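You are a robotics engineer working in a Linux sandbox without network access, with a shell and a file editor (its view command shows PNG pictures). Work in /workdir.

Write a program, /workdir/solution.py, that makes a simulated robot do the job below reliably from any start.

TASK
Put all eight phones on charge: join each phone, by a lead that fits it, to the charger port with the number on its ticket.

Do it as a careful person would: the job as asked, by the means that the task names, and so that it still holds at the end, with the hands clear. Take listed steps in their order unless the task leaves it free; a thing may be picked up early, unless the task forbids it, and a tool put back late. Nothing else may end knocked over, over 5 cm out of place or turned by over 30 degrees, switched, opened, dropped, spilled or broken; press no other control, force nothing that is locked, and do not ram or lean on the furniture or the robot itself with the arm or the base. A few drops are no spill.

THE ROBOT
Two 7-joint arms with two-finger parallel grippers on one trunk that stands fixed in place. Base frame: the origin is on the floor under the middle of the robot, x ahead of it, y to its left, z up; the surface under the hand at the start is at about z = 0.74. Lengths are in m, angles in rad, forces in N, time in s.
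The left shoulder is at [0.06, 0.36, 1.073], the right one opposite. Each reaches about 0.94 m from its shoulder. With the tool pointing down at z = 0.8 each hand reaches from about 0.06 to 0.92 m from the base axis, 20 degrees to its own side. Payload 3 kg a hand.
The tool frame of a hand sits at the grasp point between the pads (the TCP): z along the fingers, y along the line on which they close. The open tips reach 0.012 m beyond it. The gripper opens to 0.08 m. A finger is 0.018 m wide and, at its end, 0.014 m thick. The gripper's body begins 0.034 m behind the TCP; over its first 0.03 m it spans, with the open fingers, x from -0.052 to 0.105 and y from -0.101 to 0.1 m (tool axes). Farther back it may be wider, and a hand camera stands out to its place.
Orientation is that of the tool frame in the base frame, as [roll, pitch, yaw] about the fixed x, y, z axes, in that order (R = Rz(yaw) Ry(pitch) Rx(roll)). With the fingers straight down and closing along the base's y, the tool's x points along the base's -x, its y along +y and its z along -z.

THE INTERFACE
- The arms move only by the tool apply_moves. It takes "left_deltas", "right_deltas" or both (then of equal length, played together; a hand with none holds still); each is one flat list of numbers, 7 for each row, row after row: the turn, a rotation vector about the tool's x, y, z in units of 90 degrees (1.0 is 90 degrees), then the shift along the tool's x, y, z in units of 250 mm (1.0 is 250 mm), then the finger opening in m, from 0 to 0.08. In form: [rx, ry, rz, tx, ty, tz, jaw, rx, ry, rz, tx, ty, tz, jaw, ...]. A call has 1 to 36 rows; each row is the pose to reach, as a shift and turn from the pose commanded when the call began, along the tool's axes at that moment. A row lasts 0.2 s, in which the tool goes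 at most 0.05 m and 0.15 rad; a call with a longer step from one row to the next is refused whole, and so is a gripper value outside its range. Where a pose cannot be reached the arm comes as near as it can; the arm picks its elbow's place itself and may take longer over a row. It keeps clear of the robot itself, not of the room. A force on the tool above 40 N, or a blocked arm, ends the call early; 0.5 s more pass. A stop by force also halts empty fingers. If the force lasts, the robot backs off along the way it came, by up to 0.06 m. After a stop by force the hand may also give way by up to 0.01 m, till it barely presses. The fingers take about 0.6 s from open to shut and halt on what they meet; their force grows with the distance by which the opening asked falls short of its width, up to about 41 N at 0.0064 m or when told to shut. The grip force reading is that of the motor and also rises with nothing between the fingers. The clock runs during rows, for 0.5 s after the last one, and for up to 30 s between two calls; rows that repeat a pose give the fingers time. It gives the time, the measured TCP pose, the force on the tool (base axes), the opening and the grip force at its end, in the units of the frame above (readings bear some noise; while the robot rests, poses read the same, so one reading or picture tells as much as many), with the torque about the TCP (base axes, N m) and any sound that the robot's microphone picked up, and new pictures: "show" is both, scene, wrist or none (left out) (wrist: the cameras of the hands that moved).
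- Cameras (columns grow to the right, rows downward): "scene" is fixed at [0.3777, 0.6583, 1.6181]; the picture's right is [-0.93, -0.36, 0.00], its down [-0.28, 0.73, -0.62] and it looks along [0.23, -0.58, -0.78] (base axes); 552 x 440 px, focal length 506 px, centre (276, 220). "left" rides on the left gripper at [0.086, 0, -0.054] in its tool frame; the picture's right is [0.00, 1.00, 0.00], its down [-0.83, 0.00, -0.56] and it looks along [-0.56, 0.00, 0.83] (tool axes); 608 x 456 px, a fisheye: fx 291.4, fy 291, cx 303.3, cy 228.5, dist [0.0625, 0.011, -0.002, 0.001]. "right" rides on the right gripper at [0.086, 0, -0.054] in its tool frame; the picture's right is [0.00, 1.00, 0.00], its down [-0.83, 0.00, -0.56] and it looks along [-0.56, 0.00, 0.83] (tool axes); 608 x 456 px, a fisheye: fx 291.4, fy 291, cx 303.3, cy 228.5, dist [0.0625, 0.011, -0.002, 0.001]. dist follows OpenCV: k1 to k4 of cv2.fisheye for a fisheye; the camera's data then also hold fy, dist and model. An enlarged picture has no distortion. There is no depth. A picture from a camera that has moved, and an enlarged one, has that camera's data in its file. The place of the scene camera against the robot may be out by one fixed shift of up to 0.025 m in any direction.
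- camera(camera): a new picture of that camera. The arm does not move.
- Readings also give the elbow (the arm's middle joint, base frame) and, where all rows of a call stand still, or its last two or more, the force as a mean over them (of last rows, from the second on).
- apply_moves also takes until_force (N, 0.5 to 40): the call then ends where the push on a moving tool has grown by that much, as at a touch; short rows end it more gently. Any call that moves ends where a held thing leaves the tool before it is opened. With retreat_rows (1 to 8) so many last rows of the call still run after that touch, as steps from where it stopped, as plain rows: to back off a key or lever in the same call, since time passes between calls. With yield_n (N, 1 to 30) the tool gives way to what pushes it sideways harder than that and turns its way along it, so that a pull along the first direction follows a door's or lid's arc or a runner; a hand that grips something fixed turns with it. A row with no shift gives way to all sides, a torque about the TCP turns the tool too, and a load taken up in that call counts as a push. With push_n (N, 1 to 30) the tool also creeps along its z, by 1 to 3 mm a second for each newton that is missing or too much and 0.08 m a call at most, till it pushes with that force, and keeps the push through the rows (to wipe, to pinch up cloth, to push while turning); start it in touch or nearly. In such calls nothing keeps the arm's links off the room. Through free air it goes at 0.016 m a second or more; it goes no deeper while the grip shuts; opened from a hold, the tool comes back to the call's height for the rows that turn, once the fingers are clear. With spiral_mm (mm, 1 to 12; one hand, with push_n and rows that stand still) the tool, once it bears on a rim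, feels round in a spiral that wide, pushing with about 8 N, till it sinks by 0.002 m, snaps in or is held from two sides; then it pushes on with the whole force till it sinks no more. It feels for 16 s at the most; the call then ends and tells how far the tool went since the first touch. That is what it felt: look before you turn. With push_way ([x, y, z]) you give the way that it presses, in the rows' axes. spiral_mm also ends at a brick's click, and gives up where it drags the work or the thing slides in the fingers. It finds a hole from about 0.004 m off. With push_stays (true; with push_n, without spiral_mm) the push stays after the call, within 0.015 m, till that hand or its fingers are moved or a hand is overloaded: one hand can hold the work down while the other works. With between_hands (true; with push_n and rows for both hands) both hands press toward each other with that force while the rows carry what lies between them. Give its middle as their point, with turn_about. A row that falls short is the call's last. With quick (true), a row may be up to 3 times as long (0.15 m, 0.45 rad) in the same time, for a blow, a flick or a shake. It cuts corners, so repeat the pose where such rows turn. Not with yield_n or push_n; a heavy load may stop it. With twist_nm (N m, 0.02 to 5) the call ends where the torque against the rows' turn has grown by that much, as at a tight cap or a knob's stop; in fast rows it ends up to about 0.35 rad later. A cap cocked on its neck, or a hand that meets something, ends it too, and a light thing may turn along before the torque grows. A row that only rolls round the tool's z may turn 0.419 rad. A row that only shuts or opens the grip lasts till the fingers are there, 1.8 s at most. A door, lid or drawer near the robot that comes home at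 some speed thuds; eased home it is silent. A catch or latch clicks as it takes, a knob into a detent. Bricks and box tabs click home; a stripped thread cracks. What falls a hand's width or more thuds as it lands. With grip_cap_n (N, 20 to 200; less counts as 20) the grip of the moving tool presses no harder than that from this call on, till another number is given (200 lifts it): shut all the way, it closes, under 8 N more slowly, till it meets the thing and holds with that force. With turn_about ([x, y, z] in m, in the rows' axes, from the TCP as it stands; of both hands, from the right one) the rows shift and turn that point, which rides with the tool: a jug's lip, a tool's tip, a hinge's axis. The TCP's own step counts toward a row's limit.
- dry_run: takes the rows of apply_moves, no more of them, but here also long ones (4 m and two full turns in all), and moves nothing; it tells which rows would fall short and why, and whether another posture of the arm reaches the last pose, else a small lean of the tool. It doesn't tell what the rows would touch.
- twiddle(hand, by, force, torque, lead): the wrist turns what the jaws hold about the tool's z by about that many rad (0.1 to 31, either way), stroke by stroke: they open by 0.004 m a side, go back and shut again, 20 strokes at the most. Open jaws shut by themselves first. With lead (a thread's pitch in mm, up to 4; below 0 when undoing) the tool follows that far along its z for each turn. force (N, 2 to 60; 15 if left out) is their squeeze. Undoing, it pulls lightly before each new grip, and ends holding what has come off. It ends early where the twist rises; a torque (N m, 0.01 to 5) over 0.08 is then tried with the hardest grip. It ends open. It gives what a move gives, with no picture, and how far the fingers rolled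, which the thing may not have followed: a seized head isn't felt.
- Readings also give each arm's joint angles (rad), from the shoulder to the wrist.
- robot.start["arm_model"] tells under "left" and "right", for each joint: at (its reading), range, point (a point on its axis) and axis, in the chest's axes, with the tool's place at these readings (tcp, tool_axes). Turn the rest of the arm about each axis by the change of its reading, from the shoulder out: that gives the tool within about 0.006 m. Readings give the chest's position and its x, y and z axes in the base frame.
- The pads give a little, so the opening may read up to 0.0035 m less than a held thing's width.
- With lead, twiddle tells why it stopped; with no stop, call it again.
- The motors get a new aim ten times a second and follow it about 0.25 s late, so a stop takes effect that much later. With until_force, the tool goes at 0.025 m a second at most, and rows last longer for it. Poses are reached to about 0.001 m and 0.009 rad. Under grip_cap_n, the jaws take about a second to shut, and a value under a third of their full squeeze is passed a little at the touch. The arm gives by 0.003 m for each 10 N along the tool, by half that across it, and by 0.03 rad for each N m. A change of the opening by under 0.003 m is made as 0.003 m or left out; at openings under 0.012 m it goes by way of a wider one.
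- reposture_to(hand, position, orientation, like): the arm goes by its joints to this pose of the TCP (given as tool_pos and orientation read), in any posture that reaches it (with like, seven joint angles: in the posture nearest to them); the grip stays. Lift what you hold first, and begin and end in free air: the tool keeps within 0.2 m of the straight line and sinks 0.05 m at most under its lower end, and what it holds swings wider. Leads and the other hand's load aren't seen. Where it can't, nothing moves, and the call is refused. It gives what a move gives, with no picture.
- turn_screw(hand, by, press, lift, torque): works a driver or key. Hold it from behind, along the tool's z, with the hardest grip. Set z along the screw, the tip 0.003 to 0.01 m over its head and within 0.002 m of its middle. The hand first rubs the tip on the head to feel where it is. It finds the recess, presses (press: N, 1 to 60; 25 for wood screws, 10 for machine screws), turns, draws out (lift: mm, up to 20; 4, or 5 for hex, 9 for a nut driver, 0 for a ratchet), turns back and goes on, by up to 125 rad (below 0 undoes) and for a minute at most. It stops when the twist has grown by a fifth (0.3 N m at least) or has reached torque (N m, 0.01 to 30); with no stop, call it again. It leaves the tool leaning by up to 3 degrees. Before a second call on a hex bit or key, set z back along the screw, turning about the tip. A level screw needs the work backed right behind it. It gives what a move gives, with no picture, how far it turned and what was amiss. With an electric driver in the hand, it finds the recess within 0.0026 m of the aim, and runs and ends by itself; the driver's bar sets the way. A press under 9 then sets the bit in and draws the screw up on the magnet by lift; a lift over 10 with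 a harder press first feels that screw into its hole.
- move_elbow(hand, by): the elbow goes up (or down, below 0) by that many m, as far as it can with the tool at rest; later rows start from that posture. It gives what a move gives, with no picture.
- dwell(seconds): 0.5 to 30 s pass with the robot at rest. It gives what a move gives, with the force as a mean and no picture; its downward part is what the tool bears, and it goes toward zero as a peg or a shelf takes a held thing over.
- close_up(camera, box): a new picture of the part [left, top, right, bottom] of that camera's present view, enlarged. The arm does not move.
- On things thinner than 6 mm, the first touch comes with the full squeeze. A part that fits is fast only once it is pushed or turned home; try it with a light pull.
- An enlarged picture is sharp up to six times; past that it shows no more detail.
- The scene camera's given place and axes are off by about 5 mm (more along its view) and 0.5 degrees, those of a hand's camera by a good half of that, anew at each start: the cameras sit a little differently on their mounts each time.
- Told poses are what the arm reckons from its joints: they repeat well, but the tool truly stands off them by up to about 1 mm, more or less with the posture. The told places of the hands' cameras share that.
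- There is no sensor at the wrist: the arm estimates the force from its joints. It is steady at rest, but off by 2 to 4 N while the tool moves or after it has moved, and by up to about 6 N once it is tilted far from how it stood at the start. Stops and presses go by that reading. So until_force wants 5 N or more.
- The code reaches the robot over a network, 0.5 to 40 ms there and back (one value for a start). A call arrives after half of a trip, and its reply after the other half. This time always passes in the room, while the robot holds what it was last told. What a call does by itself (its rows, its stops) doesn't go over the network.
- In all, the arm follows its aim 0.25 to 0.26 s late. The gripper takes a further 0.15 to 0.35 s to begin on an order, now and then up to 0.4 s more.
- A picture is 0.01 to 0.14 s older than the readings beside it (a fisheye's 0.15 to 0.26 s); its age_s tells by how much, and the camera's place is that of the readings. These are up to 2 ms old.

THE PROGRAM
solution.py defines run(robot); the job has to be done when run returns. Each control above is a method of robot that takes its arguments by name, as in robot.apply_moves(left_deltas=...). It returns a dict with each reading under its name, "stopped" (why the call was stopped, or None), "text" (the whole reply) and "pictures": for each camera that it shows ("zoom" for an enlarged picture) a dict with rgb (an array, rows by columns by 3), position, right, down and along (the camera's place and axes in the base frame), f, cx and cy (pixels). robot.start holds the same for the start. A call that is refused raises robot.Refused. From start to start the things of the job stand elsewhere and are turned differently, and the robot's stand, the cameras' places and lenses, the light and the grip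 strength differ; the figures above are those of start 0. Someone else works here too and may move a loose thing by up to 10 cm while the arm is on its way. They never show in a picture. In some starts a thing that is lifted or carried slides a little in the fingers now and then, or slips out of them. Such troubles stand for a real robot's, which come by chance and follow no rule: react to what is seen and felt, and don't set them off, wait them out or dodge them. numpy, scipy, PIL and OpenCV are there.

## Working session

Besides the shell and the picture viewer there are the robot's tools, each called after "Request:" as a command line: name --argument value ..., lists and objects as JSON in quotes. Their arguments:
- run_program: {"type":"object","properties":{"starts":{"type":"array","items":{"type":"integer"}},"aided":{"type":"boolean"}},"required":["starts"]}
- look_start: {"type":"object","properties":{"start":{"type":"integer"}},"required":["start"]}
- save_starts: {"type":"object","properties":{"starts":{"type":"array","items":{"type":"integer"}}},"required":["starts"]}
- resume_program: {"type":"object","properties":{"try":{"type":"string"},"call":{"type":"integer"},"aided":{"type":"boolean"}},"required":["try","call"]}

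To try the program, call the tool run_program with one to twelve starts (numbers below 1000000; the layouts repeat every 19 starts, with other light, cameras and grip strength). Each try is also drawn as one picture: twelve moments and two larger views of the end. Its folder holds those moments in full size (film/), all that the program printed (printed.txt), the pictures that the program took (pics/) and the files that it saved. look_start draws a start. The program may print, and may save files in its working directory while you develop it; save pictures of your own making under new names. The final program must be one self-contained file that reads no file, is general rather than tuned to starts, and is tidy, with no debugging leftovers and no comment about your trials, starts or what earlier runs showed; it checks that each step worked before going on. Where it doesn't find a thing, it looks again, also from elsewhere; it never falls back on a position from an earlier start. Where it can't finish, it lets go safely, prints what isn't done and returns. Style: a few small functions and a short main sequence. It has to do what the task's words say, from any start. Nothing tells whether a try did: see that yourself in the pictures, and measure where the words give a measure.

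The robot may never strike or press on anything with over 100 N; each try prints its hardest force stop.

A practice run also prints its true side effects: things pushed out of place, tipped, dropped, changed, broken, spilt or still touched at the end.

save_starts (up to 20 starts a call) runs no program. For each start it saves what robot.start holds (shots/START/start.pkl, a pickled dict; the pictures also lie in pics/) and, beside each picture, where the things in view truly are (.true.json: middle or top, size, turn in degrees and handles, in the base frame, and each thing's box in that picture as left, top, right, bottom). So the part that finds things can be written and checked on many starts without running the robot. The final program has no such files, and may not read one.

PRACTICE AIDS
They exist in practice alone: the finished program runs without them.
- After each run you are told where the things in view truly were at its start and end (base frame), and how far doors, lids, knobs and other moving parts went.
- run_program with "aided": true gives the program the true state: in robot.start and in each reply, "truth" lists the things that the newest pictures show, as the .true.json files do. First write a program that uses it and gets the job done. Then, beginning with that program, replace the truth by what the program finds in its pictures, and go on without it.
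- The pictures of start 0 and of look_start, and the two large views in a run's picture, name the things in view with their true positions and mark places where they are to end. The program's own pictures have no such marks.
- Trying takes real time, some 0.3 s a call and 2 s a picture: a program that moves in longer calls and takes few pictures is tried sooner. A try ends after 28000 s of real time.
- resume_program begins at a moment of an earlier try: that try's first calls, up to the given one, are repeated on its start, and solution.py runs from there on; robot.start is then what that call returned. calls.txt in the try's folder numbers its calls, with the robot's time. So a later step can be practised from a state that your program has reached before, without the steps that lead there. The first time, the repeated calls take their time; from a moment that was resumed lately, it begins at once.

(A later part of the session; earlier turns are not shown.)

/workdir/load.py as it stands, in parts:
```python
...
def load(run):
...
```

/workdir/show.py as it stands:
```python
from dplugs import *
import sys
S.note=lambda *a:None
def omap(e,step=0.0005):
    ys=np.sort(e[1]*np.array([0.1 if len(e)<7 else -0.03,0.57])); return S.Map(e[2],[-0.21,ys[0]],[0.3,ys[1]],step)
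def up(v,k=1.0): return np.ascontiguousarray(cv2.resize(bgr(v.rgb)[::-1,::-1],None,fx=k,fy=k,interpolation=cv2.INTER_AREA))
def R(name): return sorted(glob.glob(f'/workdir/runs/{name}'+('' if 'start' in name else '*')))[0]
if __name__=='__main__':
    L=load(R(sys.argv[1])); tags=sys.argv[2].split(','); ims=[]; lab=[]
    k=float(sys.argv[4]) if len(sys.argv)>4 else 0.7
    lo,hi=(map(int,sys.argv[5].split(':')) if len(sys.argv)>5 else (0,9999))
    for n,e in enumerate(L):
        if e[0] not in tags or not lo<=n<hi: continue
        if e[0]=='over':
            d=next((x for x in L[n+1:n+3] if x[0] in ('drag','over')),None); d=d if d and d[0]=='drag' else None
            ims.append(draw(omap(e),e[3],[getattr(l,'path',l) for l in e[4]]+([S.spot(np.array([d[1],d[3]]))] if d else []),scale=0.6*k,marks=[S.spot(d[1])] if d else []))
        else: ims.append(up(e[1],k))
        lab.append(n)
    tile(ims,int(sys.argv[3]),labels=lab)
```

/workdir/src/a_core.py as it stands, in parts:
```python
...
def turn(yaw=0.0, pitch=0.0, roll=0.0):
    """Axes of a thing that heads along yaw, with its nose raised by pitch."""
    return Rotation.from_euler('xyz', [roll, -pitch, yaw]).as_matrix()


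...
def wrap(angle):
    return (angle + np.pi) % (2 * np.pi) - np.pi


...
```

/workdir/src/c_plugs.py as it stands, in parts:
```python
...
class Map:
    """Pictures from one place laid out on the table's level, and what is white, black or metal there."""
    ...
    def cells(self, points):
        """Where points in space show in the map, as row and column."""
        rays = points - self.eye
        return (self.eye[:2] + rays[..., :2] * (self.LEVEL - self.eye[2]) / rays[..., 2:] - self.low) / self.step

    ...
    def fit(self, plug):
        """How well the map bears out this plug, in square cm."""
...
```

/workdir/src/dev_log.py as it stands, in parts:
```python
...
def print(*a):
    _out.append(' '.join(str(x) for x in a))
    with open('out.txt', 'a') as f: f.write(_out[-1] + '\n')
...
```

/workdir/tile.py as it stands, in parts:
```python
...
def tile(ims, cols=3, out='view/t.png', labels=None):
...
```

View /workdir/view/a.png

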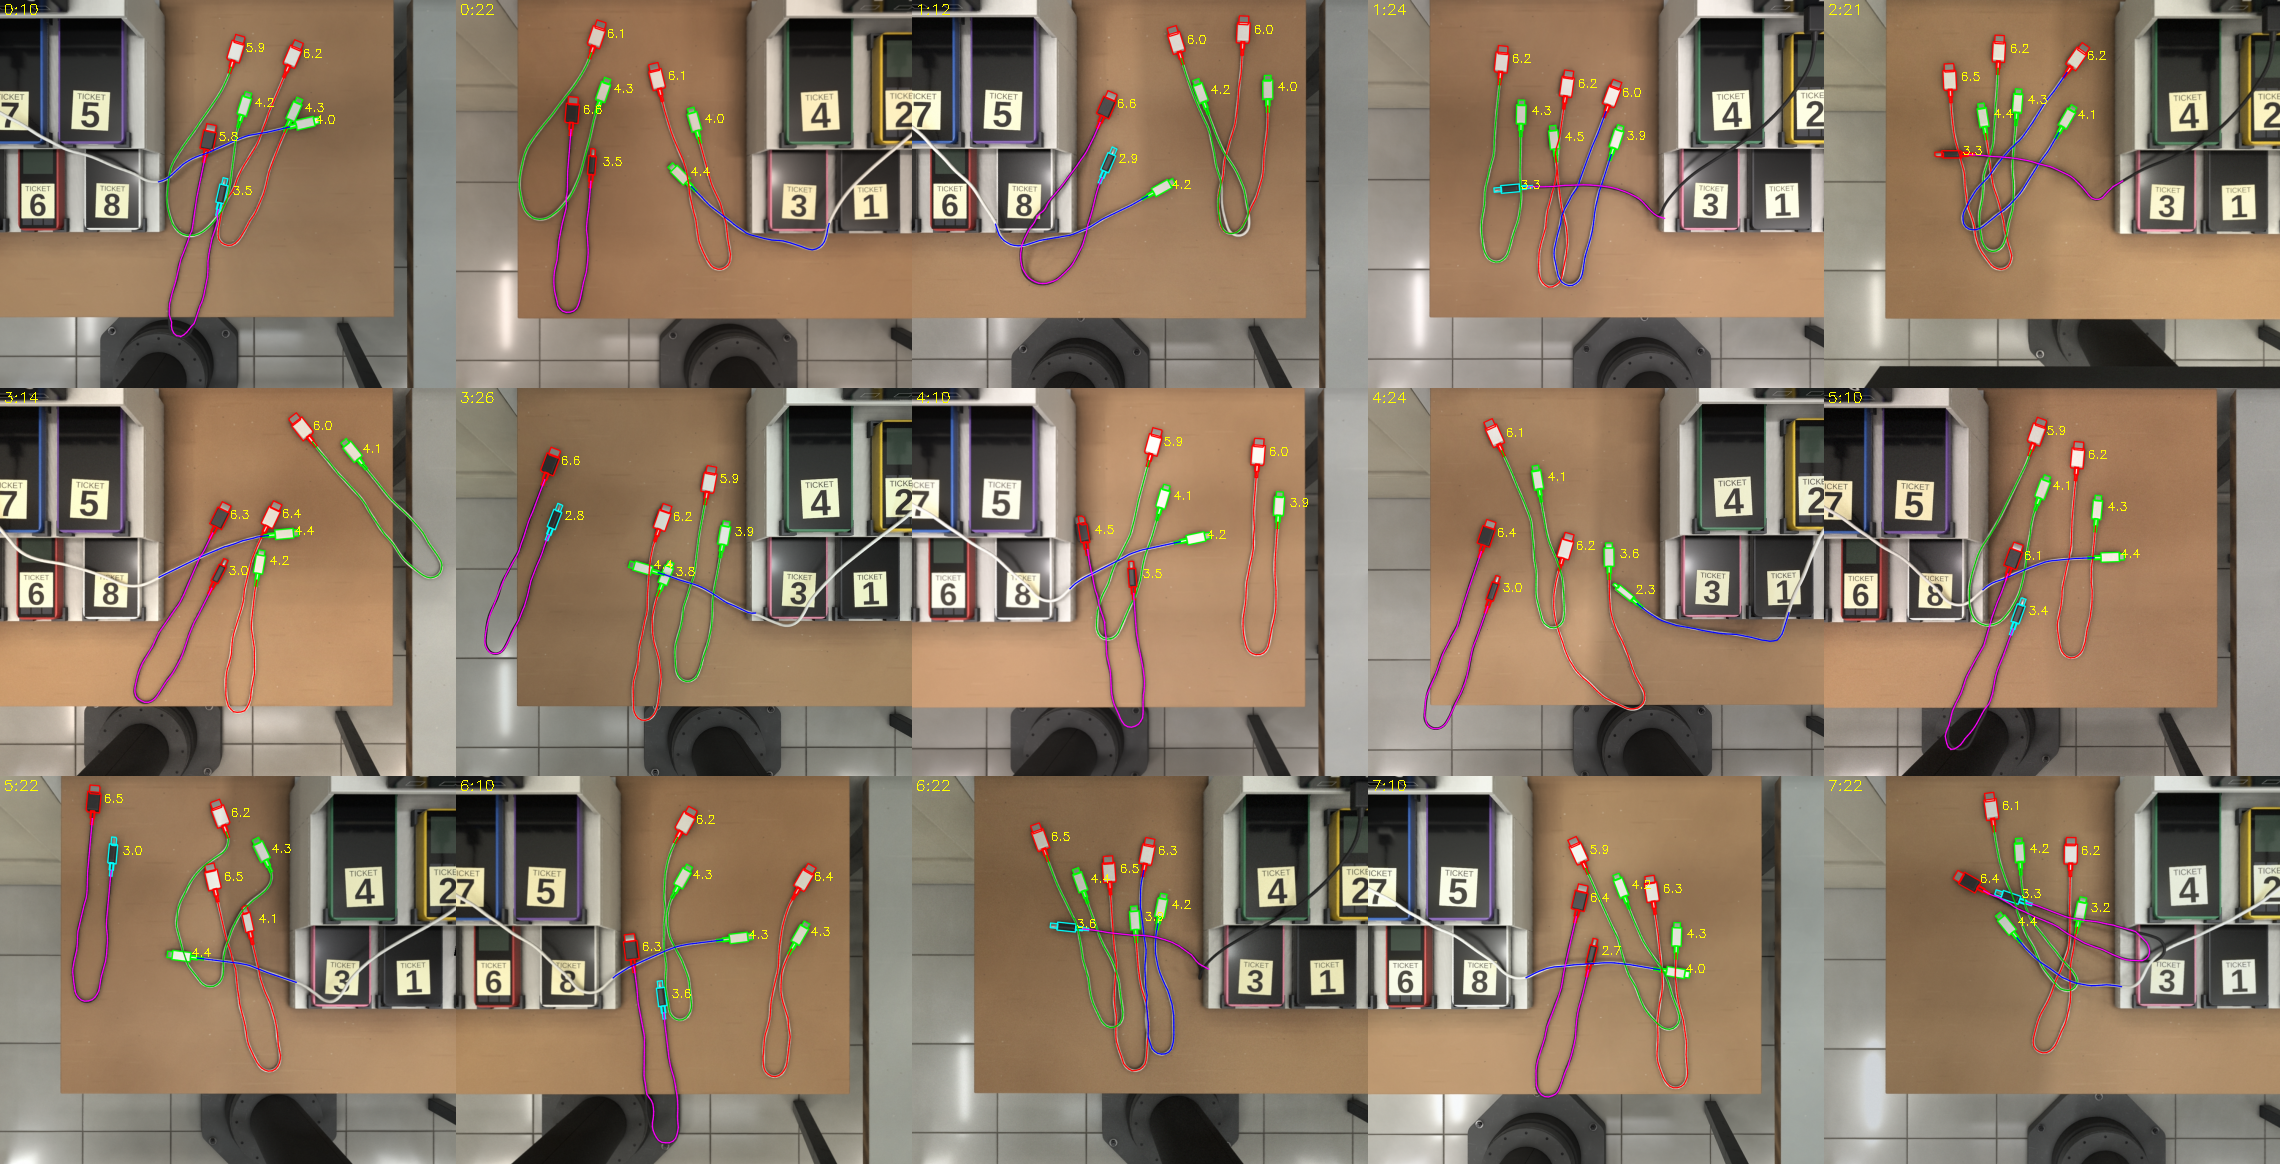

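View /workdir/view/t.png

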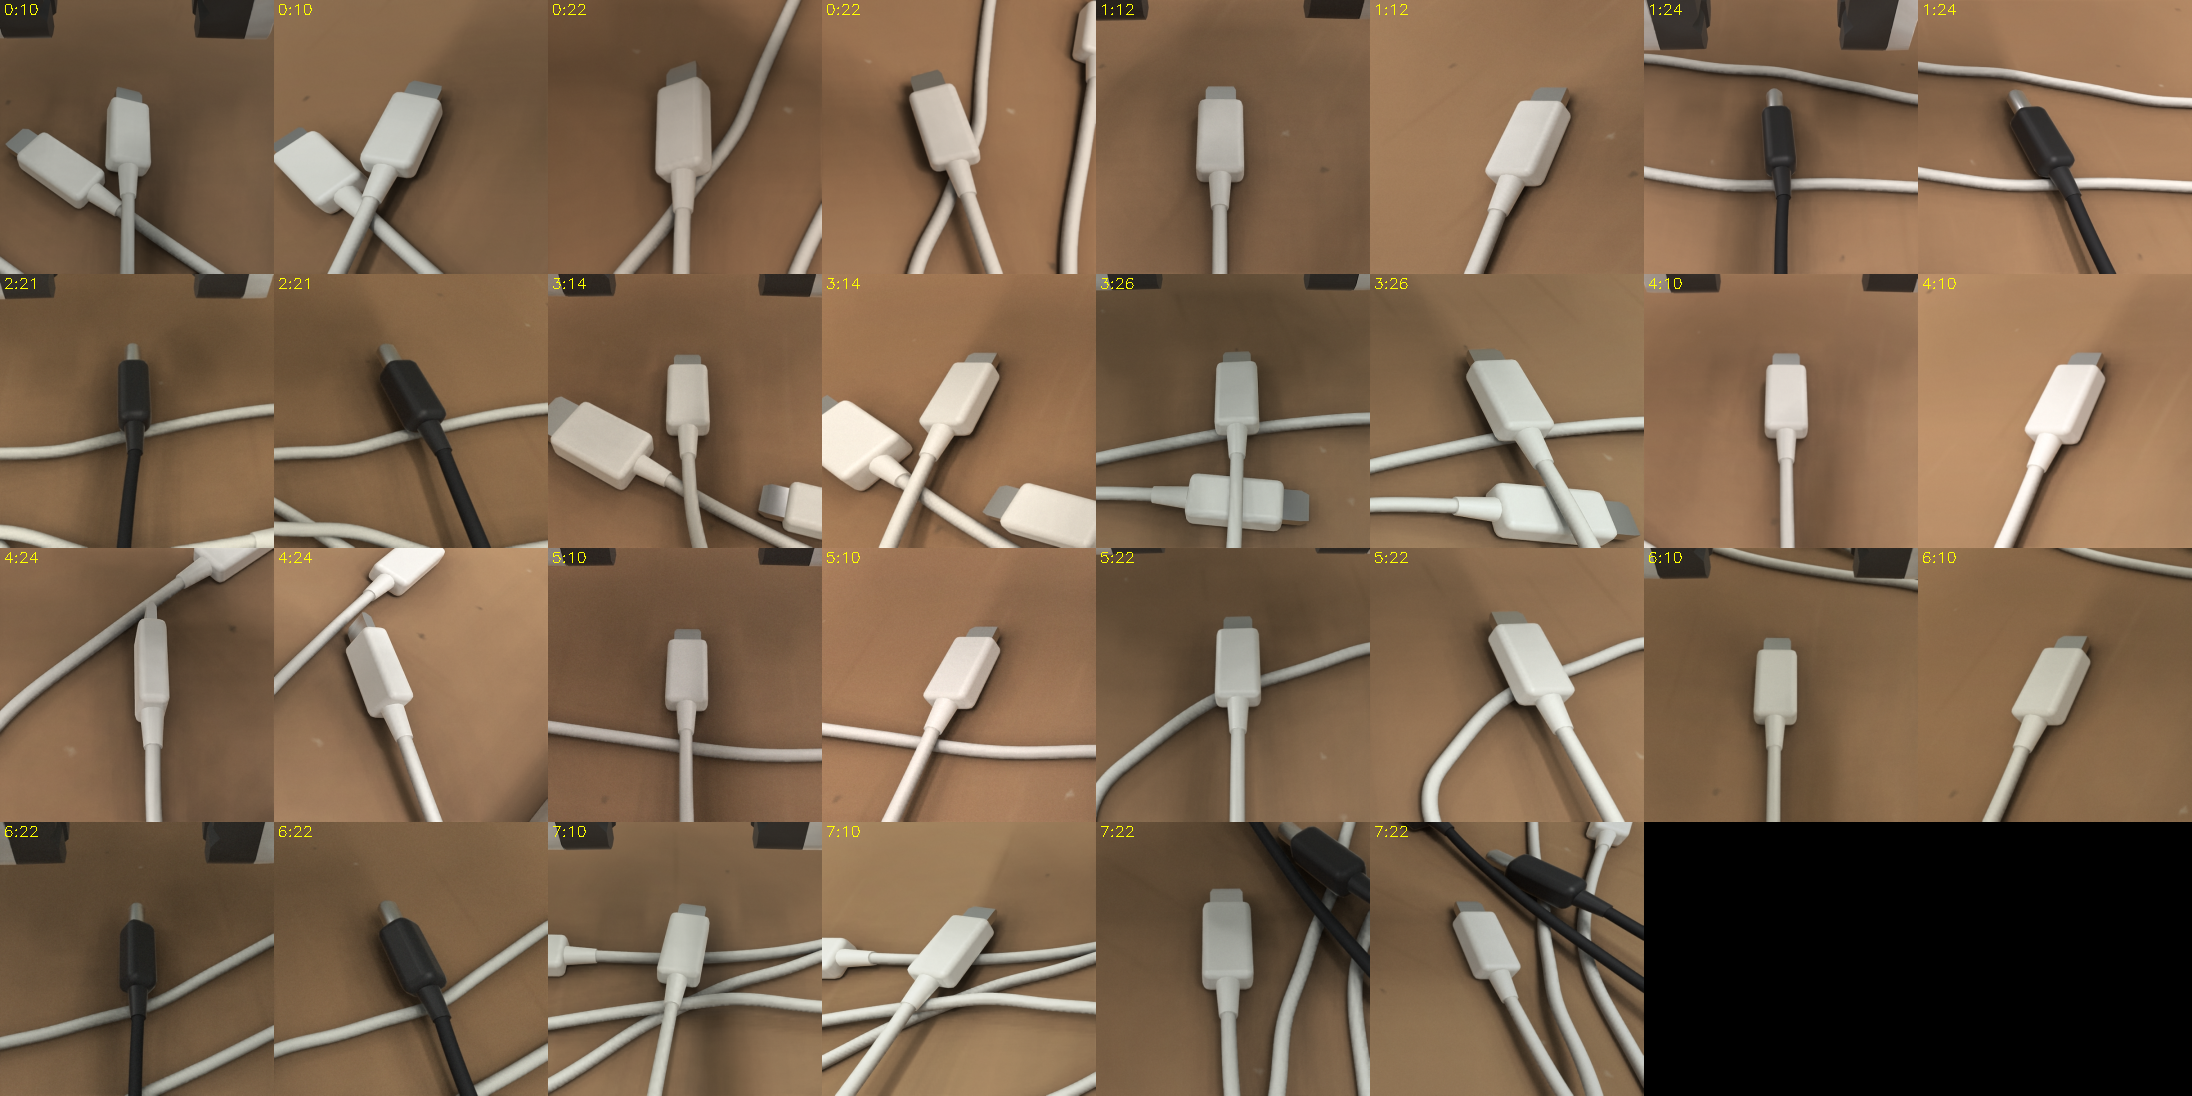

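```bash
cd /workdir
cat > dpair.py <<'E'
from show import *
def pairs(runs):
    for r in runs:
        L=load(R(r))
        for n,e in enumerate(L):
            if e[0]=='pair': yield f'{r[-2:]}:{n}',e
def maps(e,h=0.04): return [S.Map([v],e[3].pos[:2]-h,e[3].pos[:2]+h,0.00025) for v in e[1:3]]
if __name__=='__main__':
    ims=[]
    for k,(name,e) in enumerate(pairs([f'017_start{s}' for s in range(8)])):
        if k not in (1,3,6,8,10,14): continue
        for m in maps(e,0.032):
            g=lambda a:cv2.cvtColor(np.uint8(np.clip(a,0,1)*255),cv2.COLOR_GRAY2BGR)
            ims+=[bgr(m.rgb),g(m.covered),g(m.light/3),np.uint8((m.odds.transpose(1,2,0)+1)*127.5)]
    tile(ims,8)
E
python dpair.py
```

```text
(no output)
```

View /workdir/view/t.png

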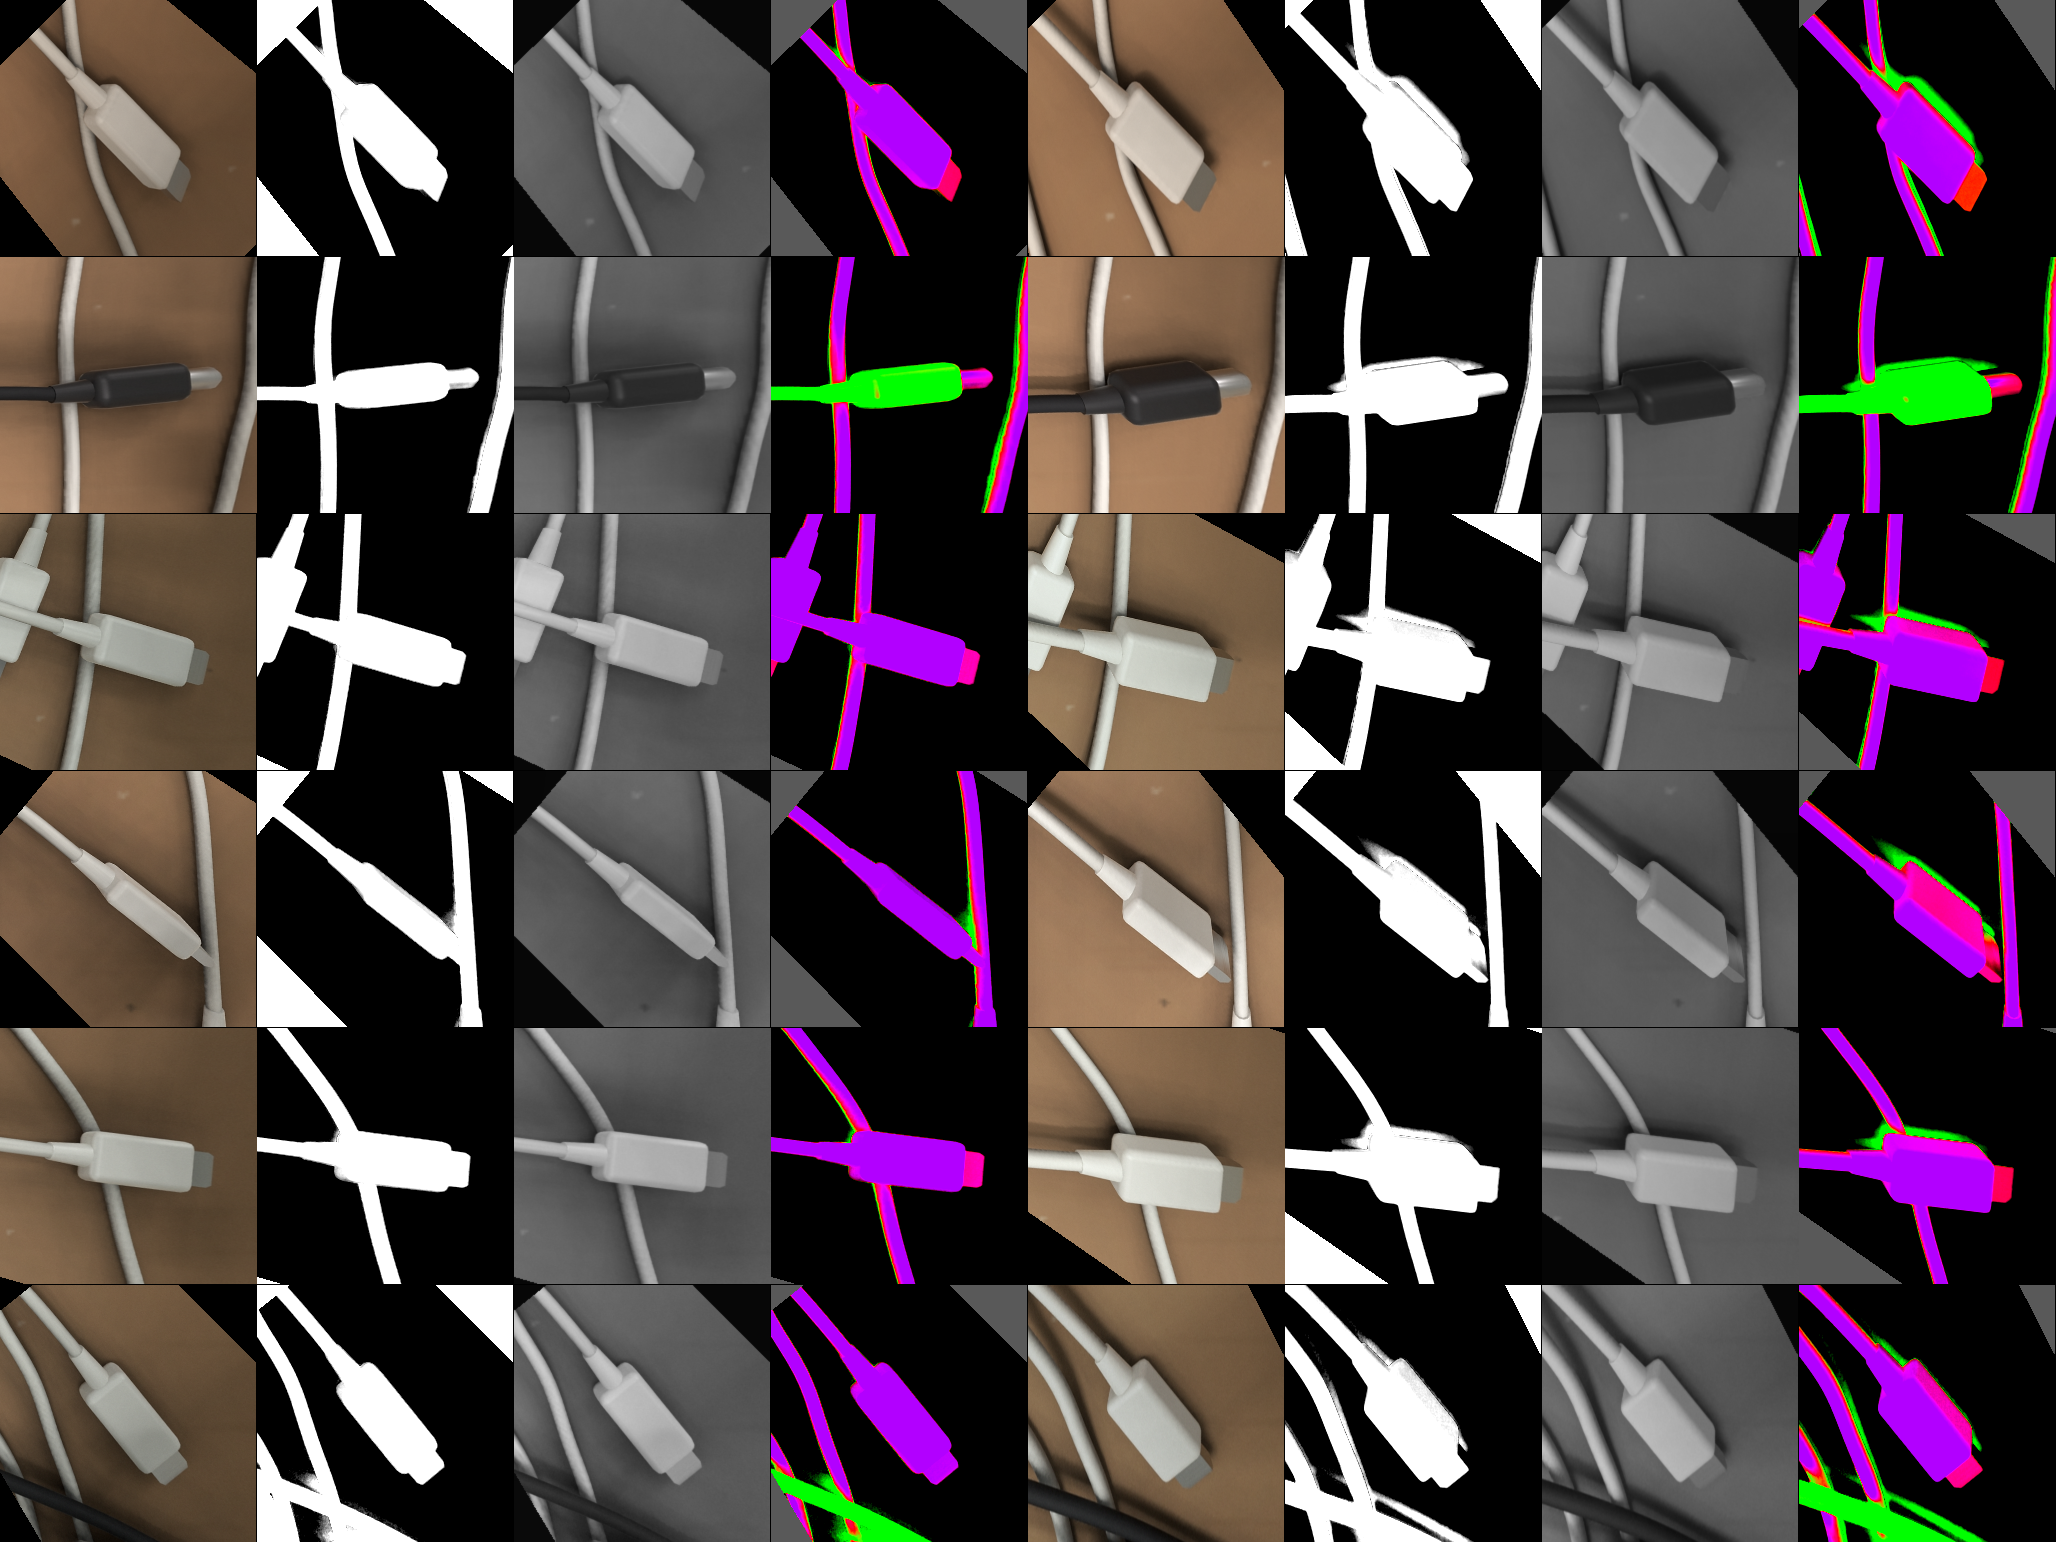

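```bash
cd /workdir; cat > dfit.py <<'E'
from dpair import *
from itertools import product
from scipy.optimize import minimize
from scipy import ndimage
import time
BODY,RELIEF=0.012,0.009
P=dict(c=0.0009,k=6.,sig=1.0,reg=0.5,L=0.012,dw=0,dh=0,dt=0,rel=0.009,s0=0.006,s1=0.0048)
def ring(x,w,h,cut):
    return [(x,a*(w/2-u),b*(h/2-v)) for a,b in product((-1,1),(-1,1)) for u,v in ((0,cut),(cut,0))]
def shape(k,P=P):
    c,L=P['c'],P['L']; w,h=max(k.width,k.height)+P['dw'],min(k.width,k.height)+P['dh']; tw,th=max(k.tip_width,k.tip_height),min(k.tip_width,k.tip_height)
    tc=0.29*th if k.name=='round' else 0.0003
    return [(k.shade,np.array(ring(-L-P['rel'],P['s1'],P['s1'],.29*P['s1'])+ring(-L,P['s0'],P['s0'],.29*P['s0']))),
            (2,np.array(ring(L,tw,th,tc)+ring(L+k.tip+P['dt'],tw,th,tc))),
            (k.shade,np.array(ring(-L,w-2*c,h-2*c,0)+ring(c-L,w,h,c)+ring(L-c,w,h,c)+ring(L,w-2*c,h-2*c,0)))]
class Q:
    def __init__(s,kind,x,sh): s.kind=kind; s.pos=np.array(x[:3]); s.axes=S.turn(*x[3:]); s.sh=sh
    def parts(s): return [(a,s.pos+p@s.axes.T) for a,p in s.sh]
def sharpen(m,P=P):
    sm=m.rgb+8; tint=np.log(sm[...,2]/sm[...,0]); li=np.log(sm[...,1])
    sig=[tint+0.7*li,tint-0.7*li,tint]
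    if not hasattr(m,'odds0'): m.odds0=m.odds
    m.odds=np.float32(P['reg']*m.odds0-P['k']*np.array([ndimage.gaussian_laplace(a,P['sig']) for a in sig]))
    return m
unit=np.array([.001,.001,.001,.06,.08,.25])
def opt(ms,kind,x,sh,scale=1,tol=0.03):
    f=lambda d:-sum(m.fit(Q(kind,x+d*unit,sh)) for m in ms)
    r=minimize(f,np.zeros(6),method='Nelder-Mead',options={'initial_simplex':np.vstack([np.zeros(6),scale*np.eye(6)])-scale/7,'xatol':tol,'fatol':9,'maxfev':700})
    return x+r.x*unit,-r.fun
def fit6(ms,plug,P=P):
    k=next(q for q in S.KINDS if (q.name,q.shade)==(plug.kind.name,plug.kind.shade)); sh=shape(k,P); out=[]
    for roll in ((0,.8) if k.name=='round' else (0,.8,-.8,1.57)):
        x=np.array([*plug.pos[:2],k.height/2+0.002,plug.heading,0,roll])
        x,s=opt(ms,k,x,sh,2,0.15); out.append((s,x))
    s,x=max(out,key=lambda o:o[0]); x,s=opt(ms,k,x,sh,0.7); x,s=opt(ms,k,x,sh,0.4)
    return k,x,s,sh,[round(o[0],1) for o in out]
def over(m,q,z=2):
    im=cv2.resize(bgr(m.rgb),None,fx=z,fy=z,interpolation=cv2.INTER_CUBIC)
    for a,p in q.parts():
        c=cv2.convexHull(np.int32(((m.cells(p)+0.5)*z-0.5)[:,::-1]*16)); cv2.polylines(im,[c],True,(0,0,255) if a<2 else (255,0,0),1,cv2.LINE_AA,4)
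    c=np.int32(m.cells(q.pos)*z); h=100*z*2//2; im=cv2.copyMakeBorder(im,h,h,h,h,0)
    return im[c[0]:c[0]+2*h,c[1]:c[1]+2*h]
def job(a):
    name,e=a; t=time.time(); ms=[sharpen(m) for m in maps(e,0.045)]; k,x,s,sh,o=fit6(ms,e[3]); q=Q(k,x,sh)
    low=min(p[:,2].min() for _,p in q.parts())
    print(name,k.name,'d',(x[:2]-e[3].pos[:2])*1e3,'z %.1f low %.1f'%(x[2]*1e3,low*1e3),'ang',np.degrees([S.wrap(x[3]-e[3].heading),x[4],x[5]]).round(1),round(s,1),o,round(time.time()-t,1))
    return [cv2.resize(over(m,q),None,fx=.68,fy=.68,interpolation=cv2.INTER_AREA) for m in ms]
if __name__=='__main__':
    from multiprocessing import Pool
    cv2.setNumThreads(1)
    D=list(pairs(sys.argv[1:] or [f'017_start{s}' for s in range(8)]))
    def j(i): return job(D[i])
    with Pool(4) as p: ims=p.map(j,range(len(D)),1)
    tile([i for a in ims for i in a],8,labels=[n for n,_ in D for _ in (0,1)])
E
nproc; python dfit.py
```

```text
2
t0:22 C d [-0.0701 -0.9144] z 5.9 low 0.1 ang [ -0.1  -0.3 -35. ] 5.2 [np.float64(4.9), np.float64(4.9), np.float64(5.2), np.float64(5.2)] 1.2
t4:10 C d [-0.1455 -0.604 ] z 4.0 low -0.3 ang [ 0.3 -2.3 -4.4] 4.8 [np.float64(4.8), np.float64(4.4), np.float64(4.8), np.float64(3.6)] 0.8
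t6:10 C d [ 0.1963 -0.5594] z 2.6 low -1.4 ang [ 0.1 -1.7 -2.3] 5.2 [np.float64(5.2), np.float64(4.7), np.float64(5.1), np.float64(3.8)] 0.9
t1:12 C d [0.0613 0.0967] z 2.3 low -1.7 ang [-0.1 -1.5 -2.2] 4.8 [np.float64(4.8), np.float64(4.3), np.float64(4.8), np.float64(4.7)] 1.2
t4:24 C d [0.6854 2.002 ] z 6.6 low 0.3 ang [ 0.7  0.6 96.4] 3.9 [np.float64(2.3), np.float64(3.4), np.float64(3.6), np.float64(3.6)] 1.3
t6:22 round d [-0.4002 -0.232 ] z 5.4 low -0.1 ang [ 0.1 -1.  -4. ] 4.1 [np.float64(4.1), np.float64(3.9)] 0.4
t0:10 C d [-0.3364  0.7653] z 5.2 low -0.3 ang [ 0.8 -4.6 13.5] 5.2 [np.float64(5.2), np.float64(5.2), np.float64(5.2), np.float64(5.1)] 0.7
t3:14 C d [-0.1124 -1.3618] z 4.0 low -0.9 ang [ 0.7 -6.7 -2.1] 5.0 [np.float64(5.0), np.float64(4.5), np.float64(4.9), np.float64(4.9)] 1.1
t5:10 C d [ 0.8625 -0.4965] z 3.6 low -1.1 ang [ 0.2 -4.9 -3.4] 5.0 [np.float64(5.0), np.float64(4.4), np.float64(5.0), np.float64(4.5)] 0.8
t7:10 C d [-0.2401 -0.2784] z 6.9 low 2.3 ang [ 0.6 -6.2 -0.1] 5.3 [np.float64(5.3), np.float64(4.8), np.float64(5.2), np.float64(4.2)] 0.6
t1:24 round d [0.441 0.022] z 3.2 low -2.5 ang [ 0.8 -1.6 -5.5] 4.0 [np.float64(4.0), np.float64(3.9)] 0.6
t2:21 round d [ 0.4682 -0.5399] z 5.3 low -0.2 ang [ 0.  -2.1 -1.5] 4.0 [np.float64(4.0), np.float64(4.0)] 0.5
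t3:26 C d [ 0.596  -1.2906] z 6.2 low 1.6 ang [-0.2 -4.9  2.4] 5.2 [np.float64(5.2), np.float64(3.7), np.float64(4.7), np.float64(4.8)] 0.7
t5:22 C d [ 0.8707 -0.7963] z 6.1 low 2.3 ang [-0.1 -1.3  0.5] 5.7 [np.float64(5.7), np.float64(4.2), np.float64(5.3), np.float64(5.0)] 0.7
t7:22 C d [ 0.0168 -0.5013] z 4.0 low -0.1 ang [-0.5 -2.2  2.8] 5.0 [np.float64(5.0), np.float64(5.0), np.float64(5.0), np.float64(4.5)] 0.6
```

View /workdir/view/t.png

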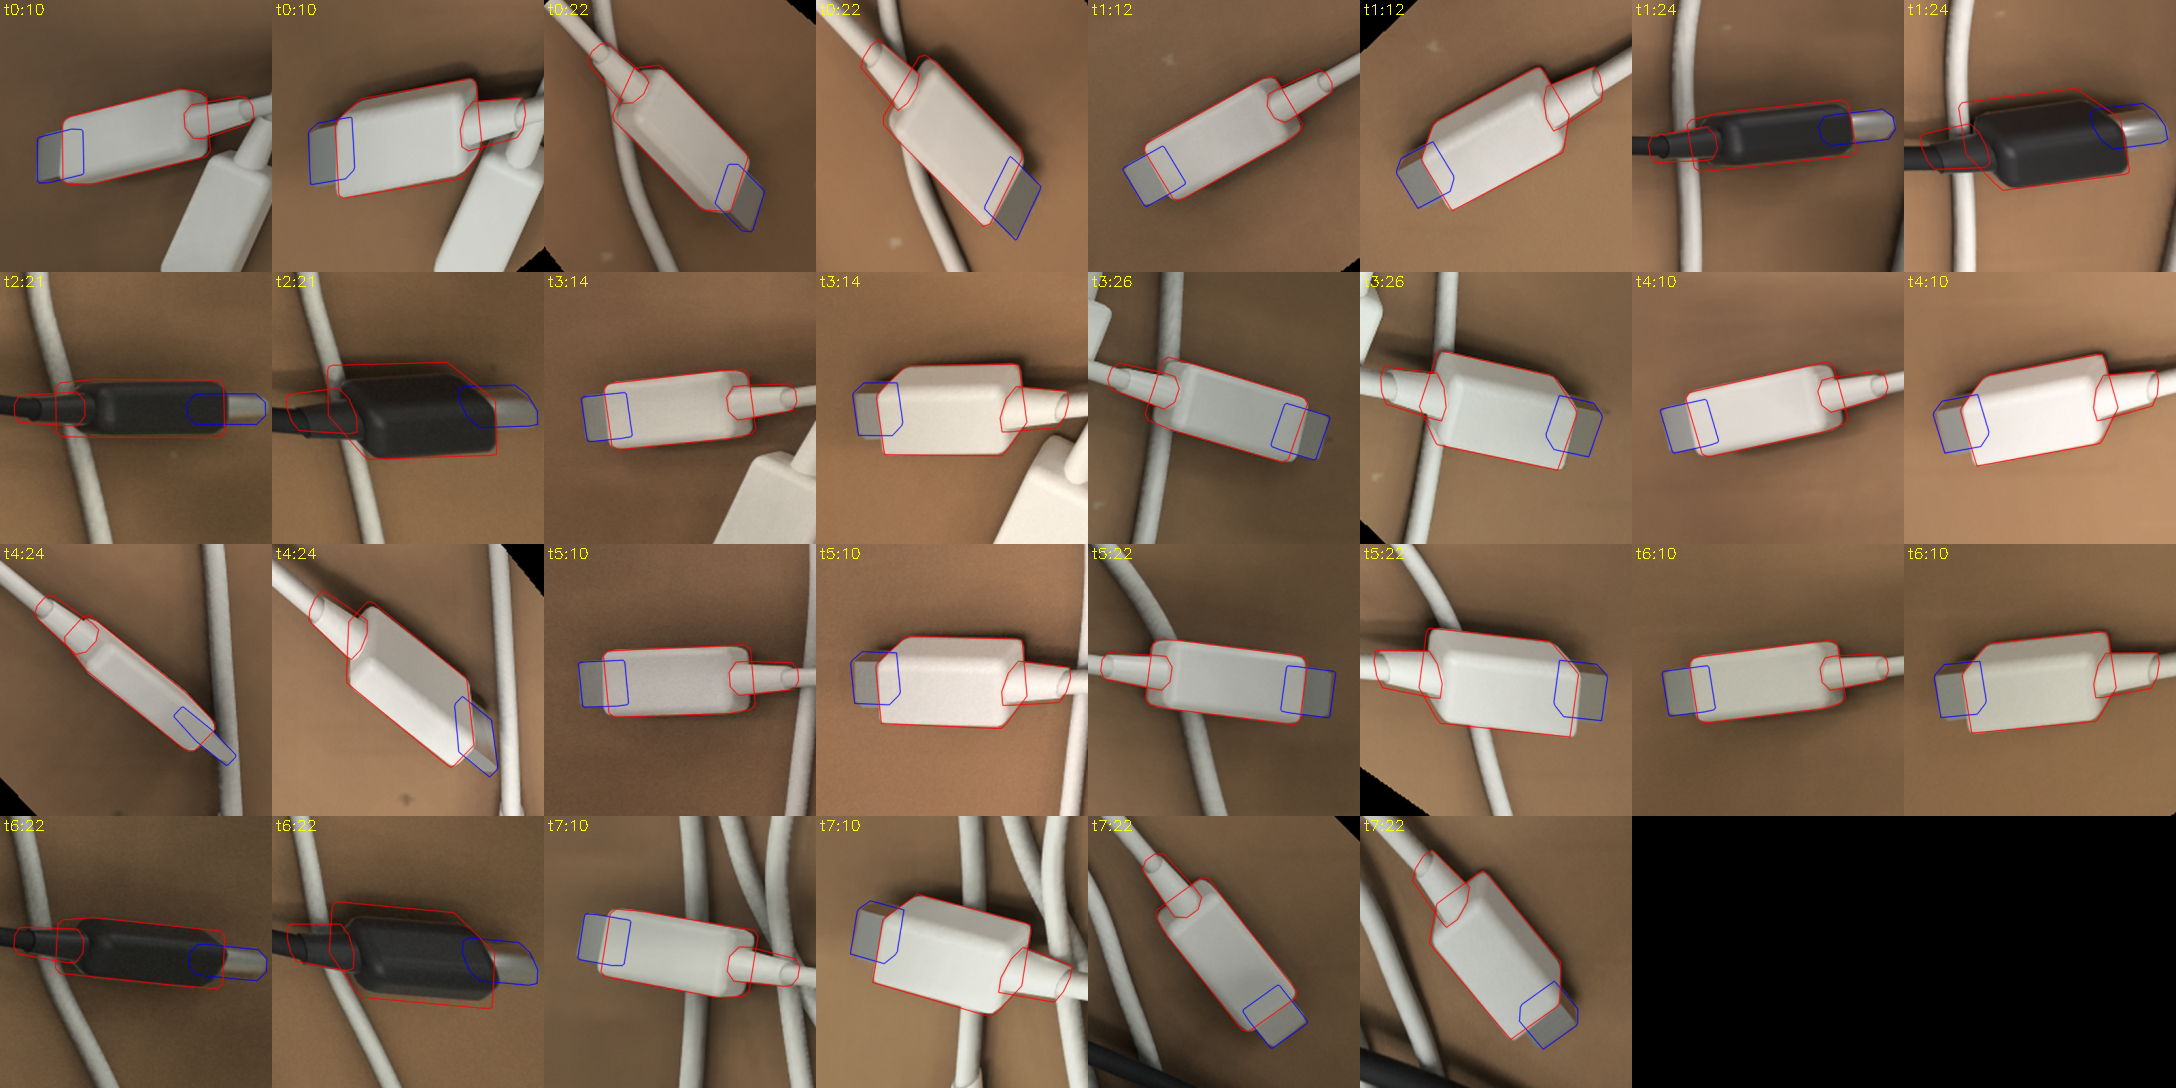

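```bash
cd /workdir; cat > dfit2.py <<'E'
from dfit import *
D=list(pairs([f'017_start{s}' for s in range(8)]))
keys=['c','L','dw','dh','dt','rel','s0','s1']
for name,e in D:
    if name not in ('t1:24','t2:21','t6:22','t6:10','t5:22','t0:22'): continue
    PP=dict(P,reg=0.15)
    ms=[sharpen(m,PP) for m in maps(e,0.045)]; k,x,s,sh,o=fit6(ms,e[3],dict(PP,**(dict(L=0.011,dw=-0.001,dh=-0.001,c=0.0015) if e[3].kind.name=='round' else {})))
    p0=np.array([PP[q] for q in keys])
    if k.name=='round': p0[:4]=0.0015,0.011,-0.001,-0.001
    def f(d):
        sh=shape(k,dict(zip(keys,p0+d[6:]*0.0004))); return -sum(m.fit(Q(k,x+d[:6]*unit*0.5,sh)) for m in ms)
    d=np.zeros(14)
    for it in range(3): d=minimize(f,d,method='Nelder-Mead',options={'initial_simplex':d+np.vstack([np.zeros(14),np.eye(14)])-1/15,'xatol':0.03,'fatol':9,'adaptive':True,'maxfev':1500}).x
    xx=x+d[:6]*unit*.5
    print(name,k.name,dict(zip(keys,((p0+d[6:]*0.0004)*1e3).round(2).tolist())),round(xx[2]*1e3,1),np.degrees(xx[4:]).round(1))
E
python dfit2.py; grep -h '^down' runs/017_start*/out.txt | head -20
```

```text
t0:22 C {'c': 1.06, 'L': 11.88, 'dw': -0.08, 'dh': -0.49, 'dt': -0.69, 'rel': 11.17, 's0': 5.58, 's1': 3.33} 5.8 [  0.  -28.7]
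t1:24 round {'c': 1.71, 'L': 11.74, 'dw': -0.93, 'dh': 0.52, 'dt': -0.09, 'rel': 32.76, 's0': 5.68, 's1': -0.77} 4.4 [-3.4 -0.5]
t2:21 round {'c': 1.52, 'L': 11.66, 'dw': -1.07, 'dh': -1.24, 'dt': -1.02, 'rel': 11.44, 's0': 5.11, 's1': 3.44} 7.0 [-3.4  0.6]
t5:22 C {'c': 1.09, 'L': 11.63, 'dw': 0.06, 'dh': -0.06, 'dt': -0.73, 'rel': 10.86, 's0': 5.64, 's1': 3.71} 6.0 [-0.  -1.5]
t6:10 C {'c': 0.42, 'L': 11.63, 'dw': -0.04, 'dh': -1.22, 'dt': -0.61, 'rel': 28.58, 's0': 5.16, 's1': 2.07} 2.7 [ 1.  -0.9]
t6:22 round {'c': 2.77, 'L': 12.83, 'dw': -0.77, 'dh': 0.49, 'dt': -1.94, 'rel': 32.09, 's0': 4.76, 's1': 0.28} 5.8 [-0.7 26.9]
down [0.0005 0.0002 0.    ] [0.8996 0.401  2.2   ] False
down [0.0006 0.0003 0.003 ] [0.7999 0.1009 2.2   ] True
down [-0.0002 -0.0011 -0.0003] [-1.8019 -0.695   1.7   ] False
down [-0.0002 -0.0006  0.0003] [ 1.5966 -1.2045 -2.9   ] False
down [-0.0005 -0.0001  0.    ] [-1.1027  0.8967  0.8   ] False
down [ 0.0002 -0.0001 -0.0001] [-0.5009 -0.7995  1.    ] False
down [ 0.0003  0.0006 -0.0001] [-0.8997  0.301  -0.1   ] False
down [0.0002 0.0004 0.0003] [0.2022 0.6994 1.1   ] False
down [0.0002 0.0008 0.0032] [ 0.9997 -0.1031  1.8   ] True
down [-0.0003 -0.     -0.0005] [-0.5997  0.1018  1.1   ] False
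down [-0.0003  0.      0.    ] [-0.0041 -1.4     0.7   ] False
down [0.0007 0.0002 0.0003] [1.2003 0.2987 0.    ] False
down [-0.      0.0004 -0.0001] [ 0.7998 -0.2008  1.2   ] False
down [ 0.0006 -0.0009 -0.0006] [-0.6006 -0.2989  1.3   ] False
down [ 0.0004  0.0001 -0.0003] [0.0042 2.2    1.8   ] False
```

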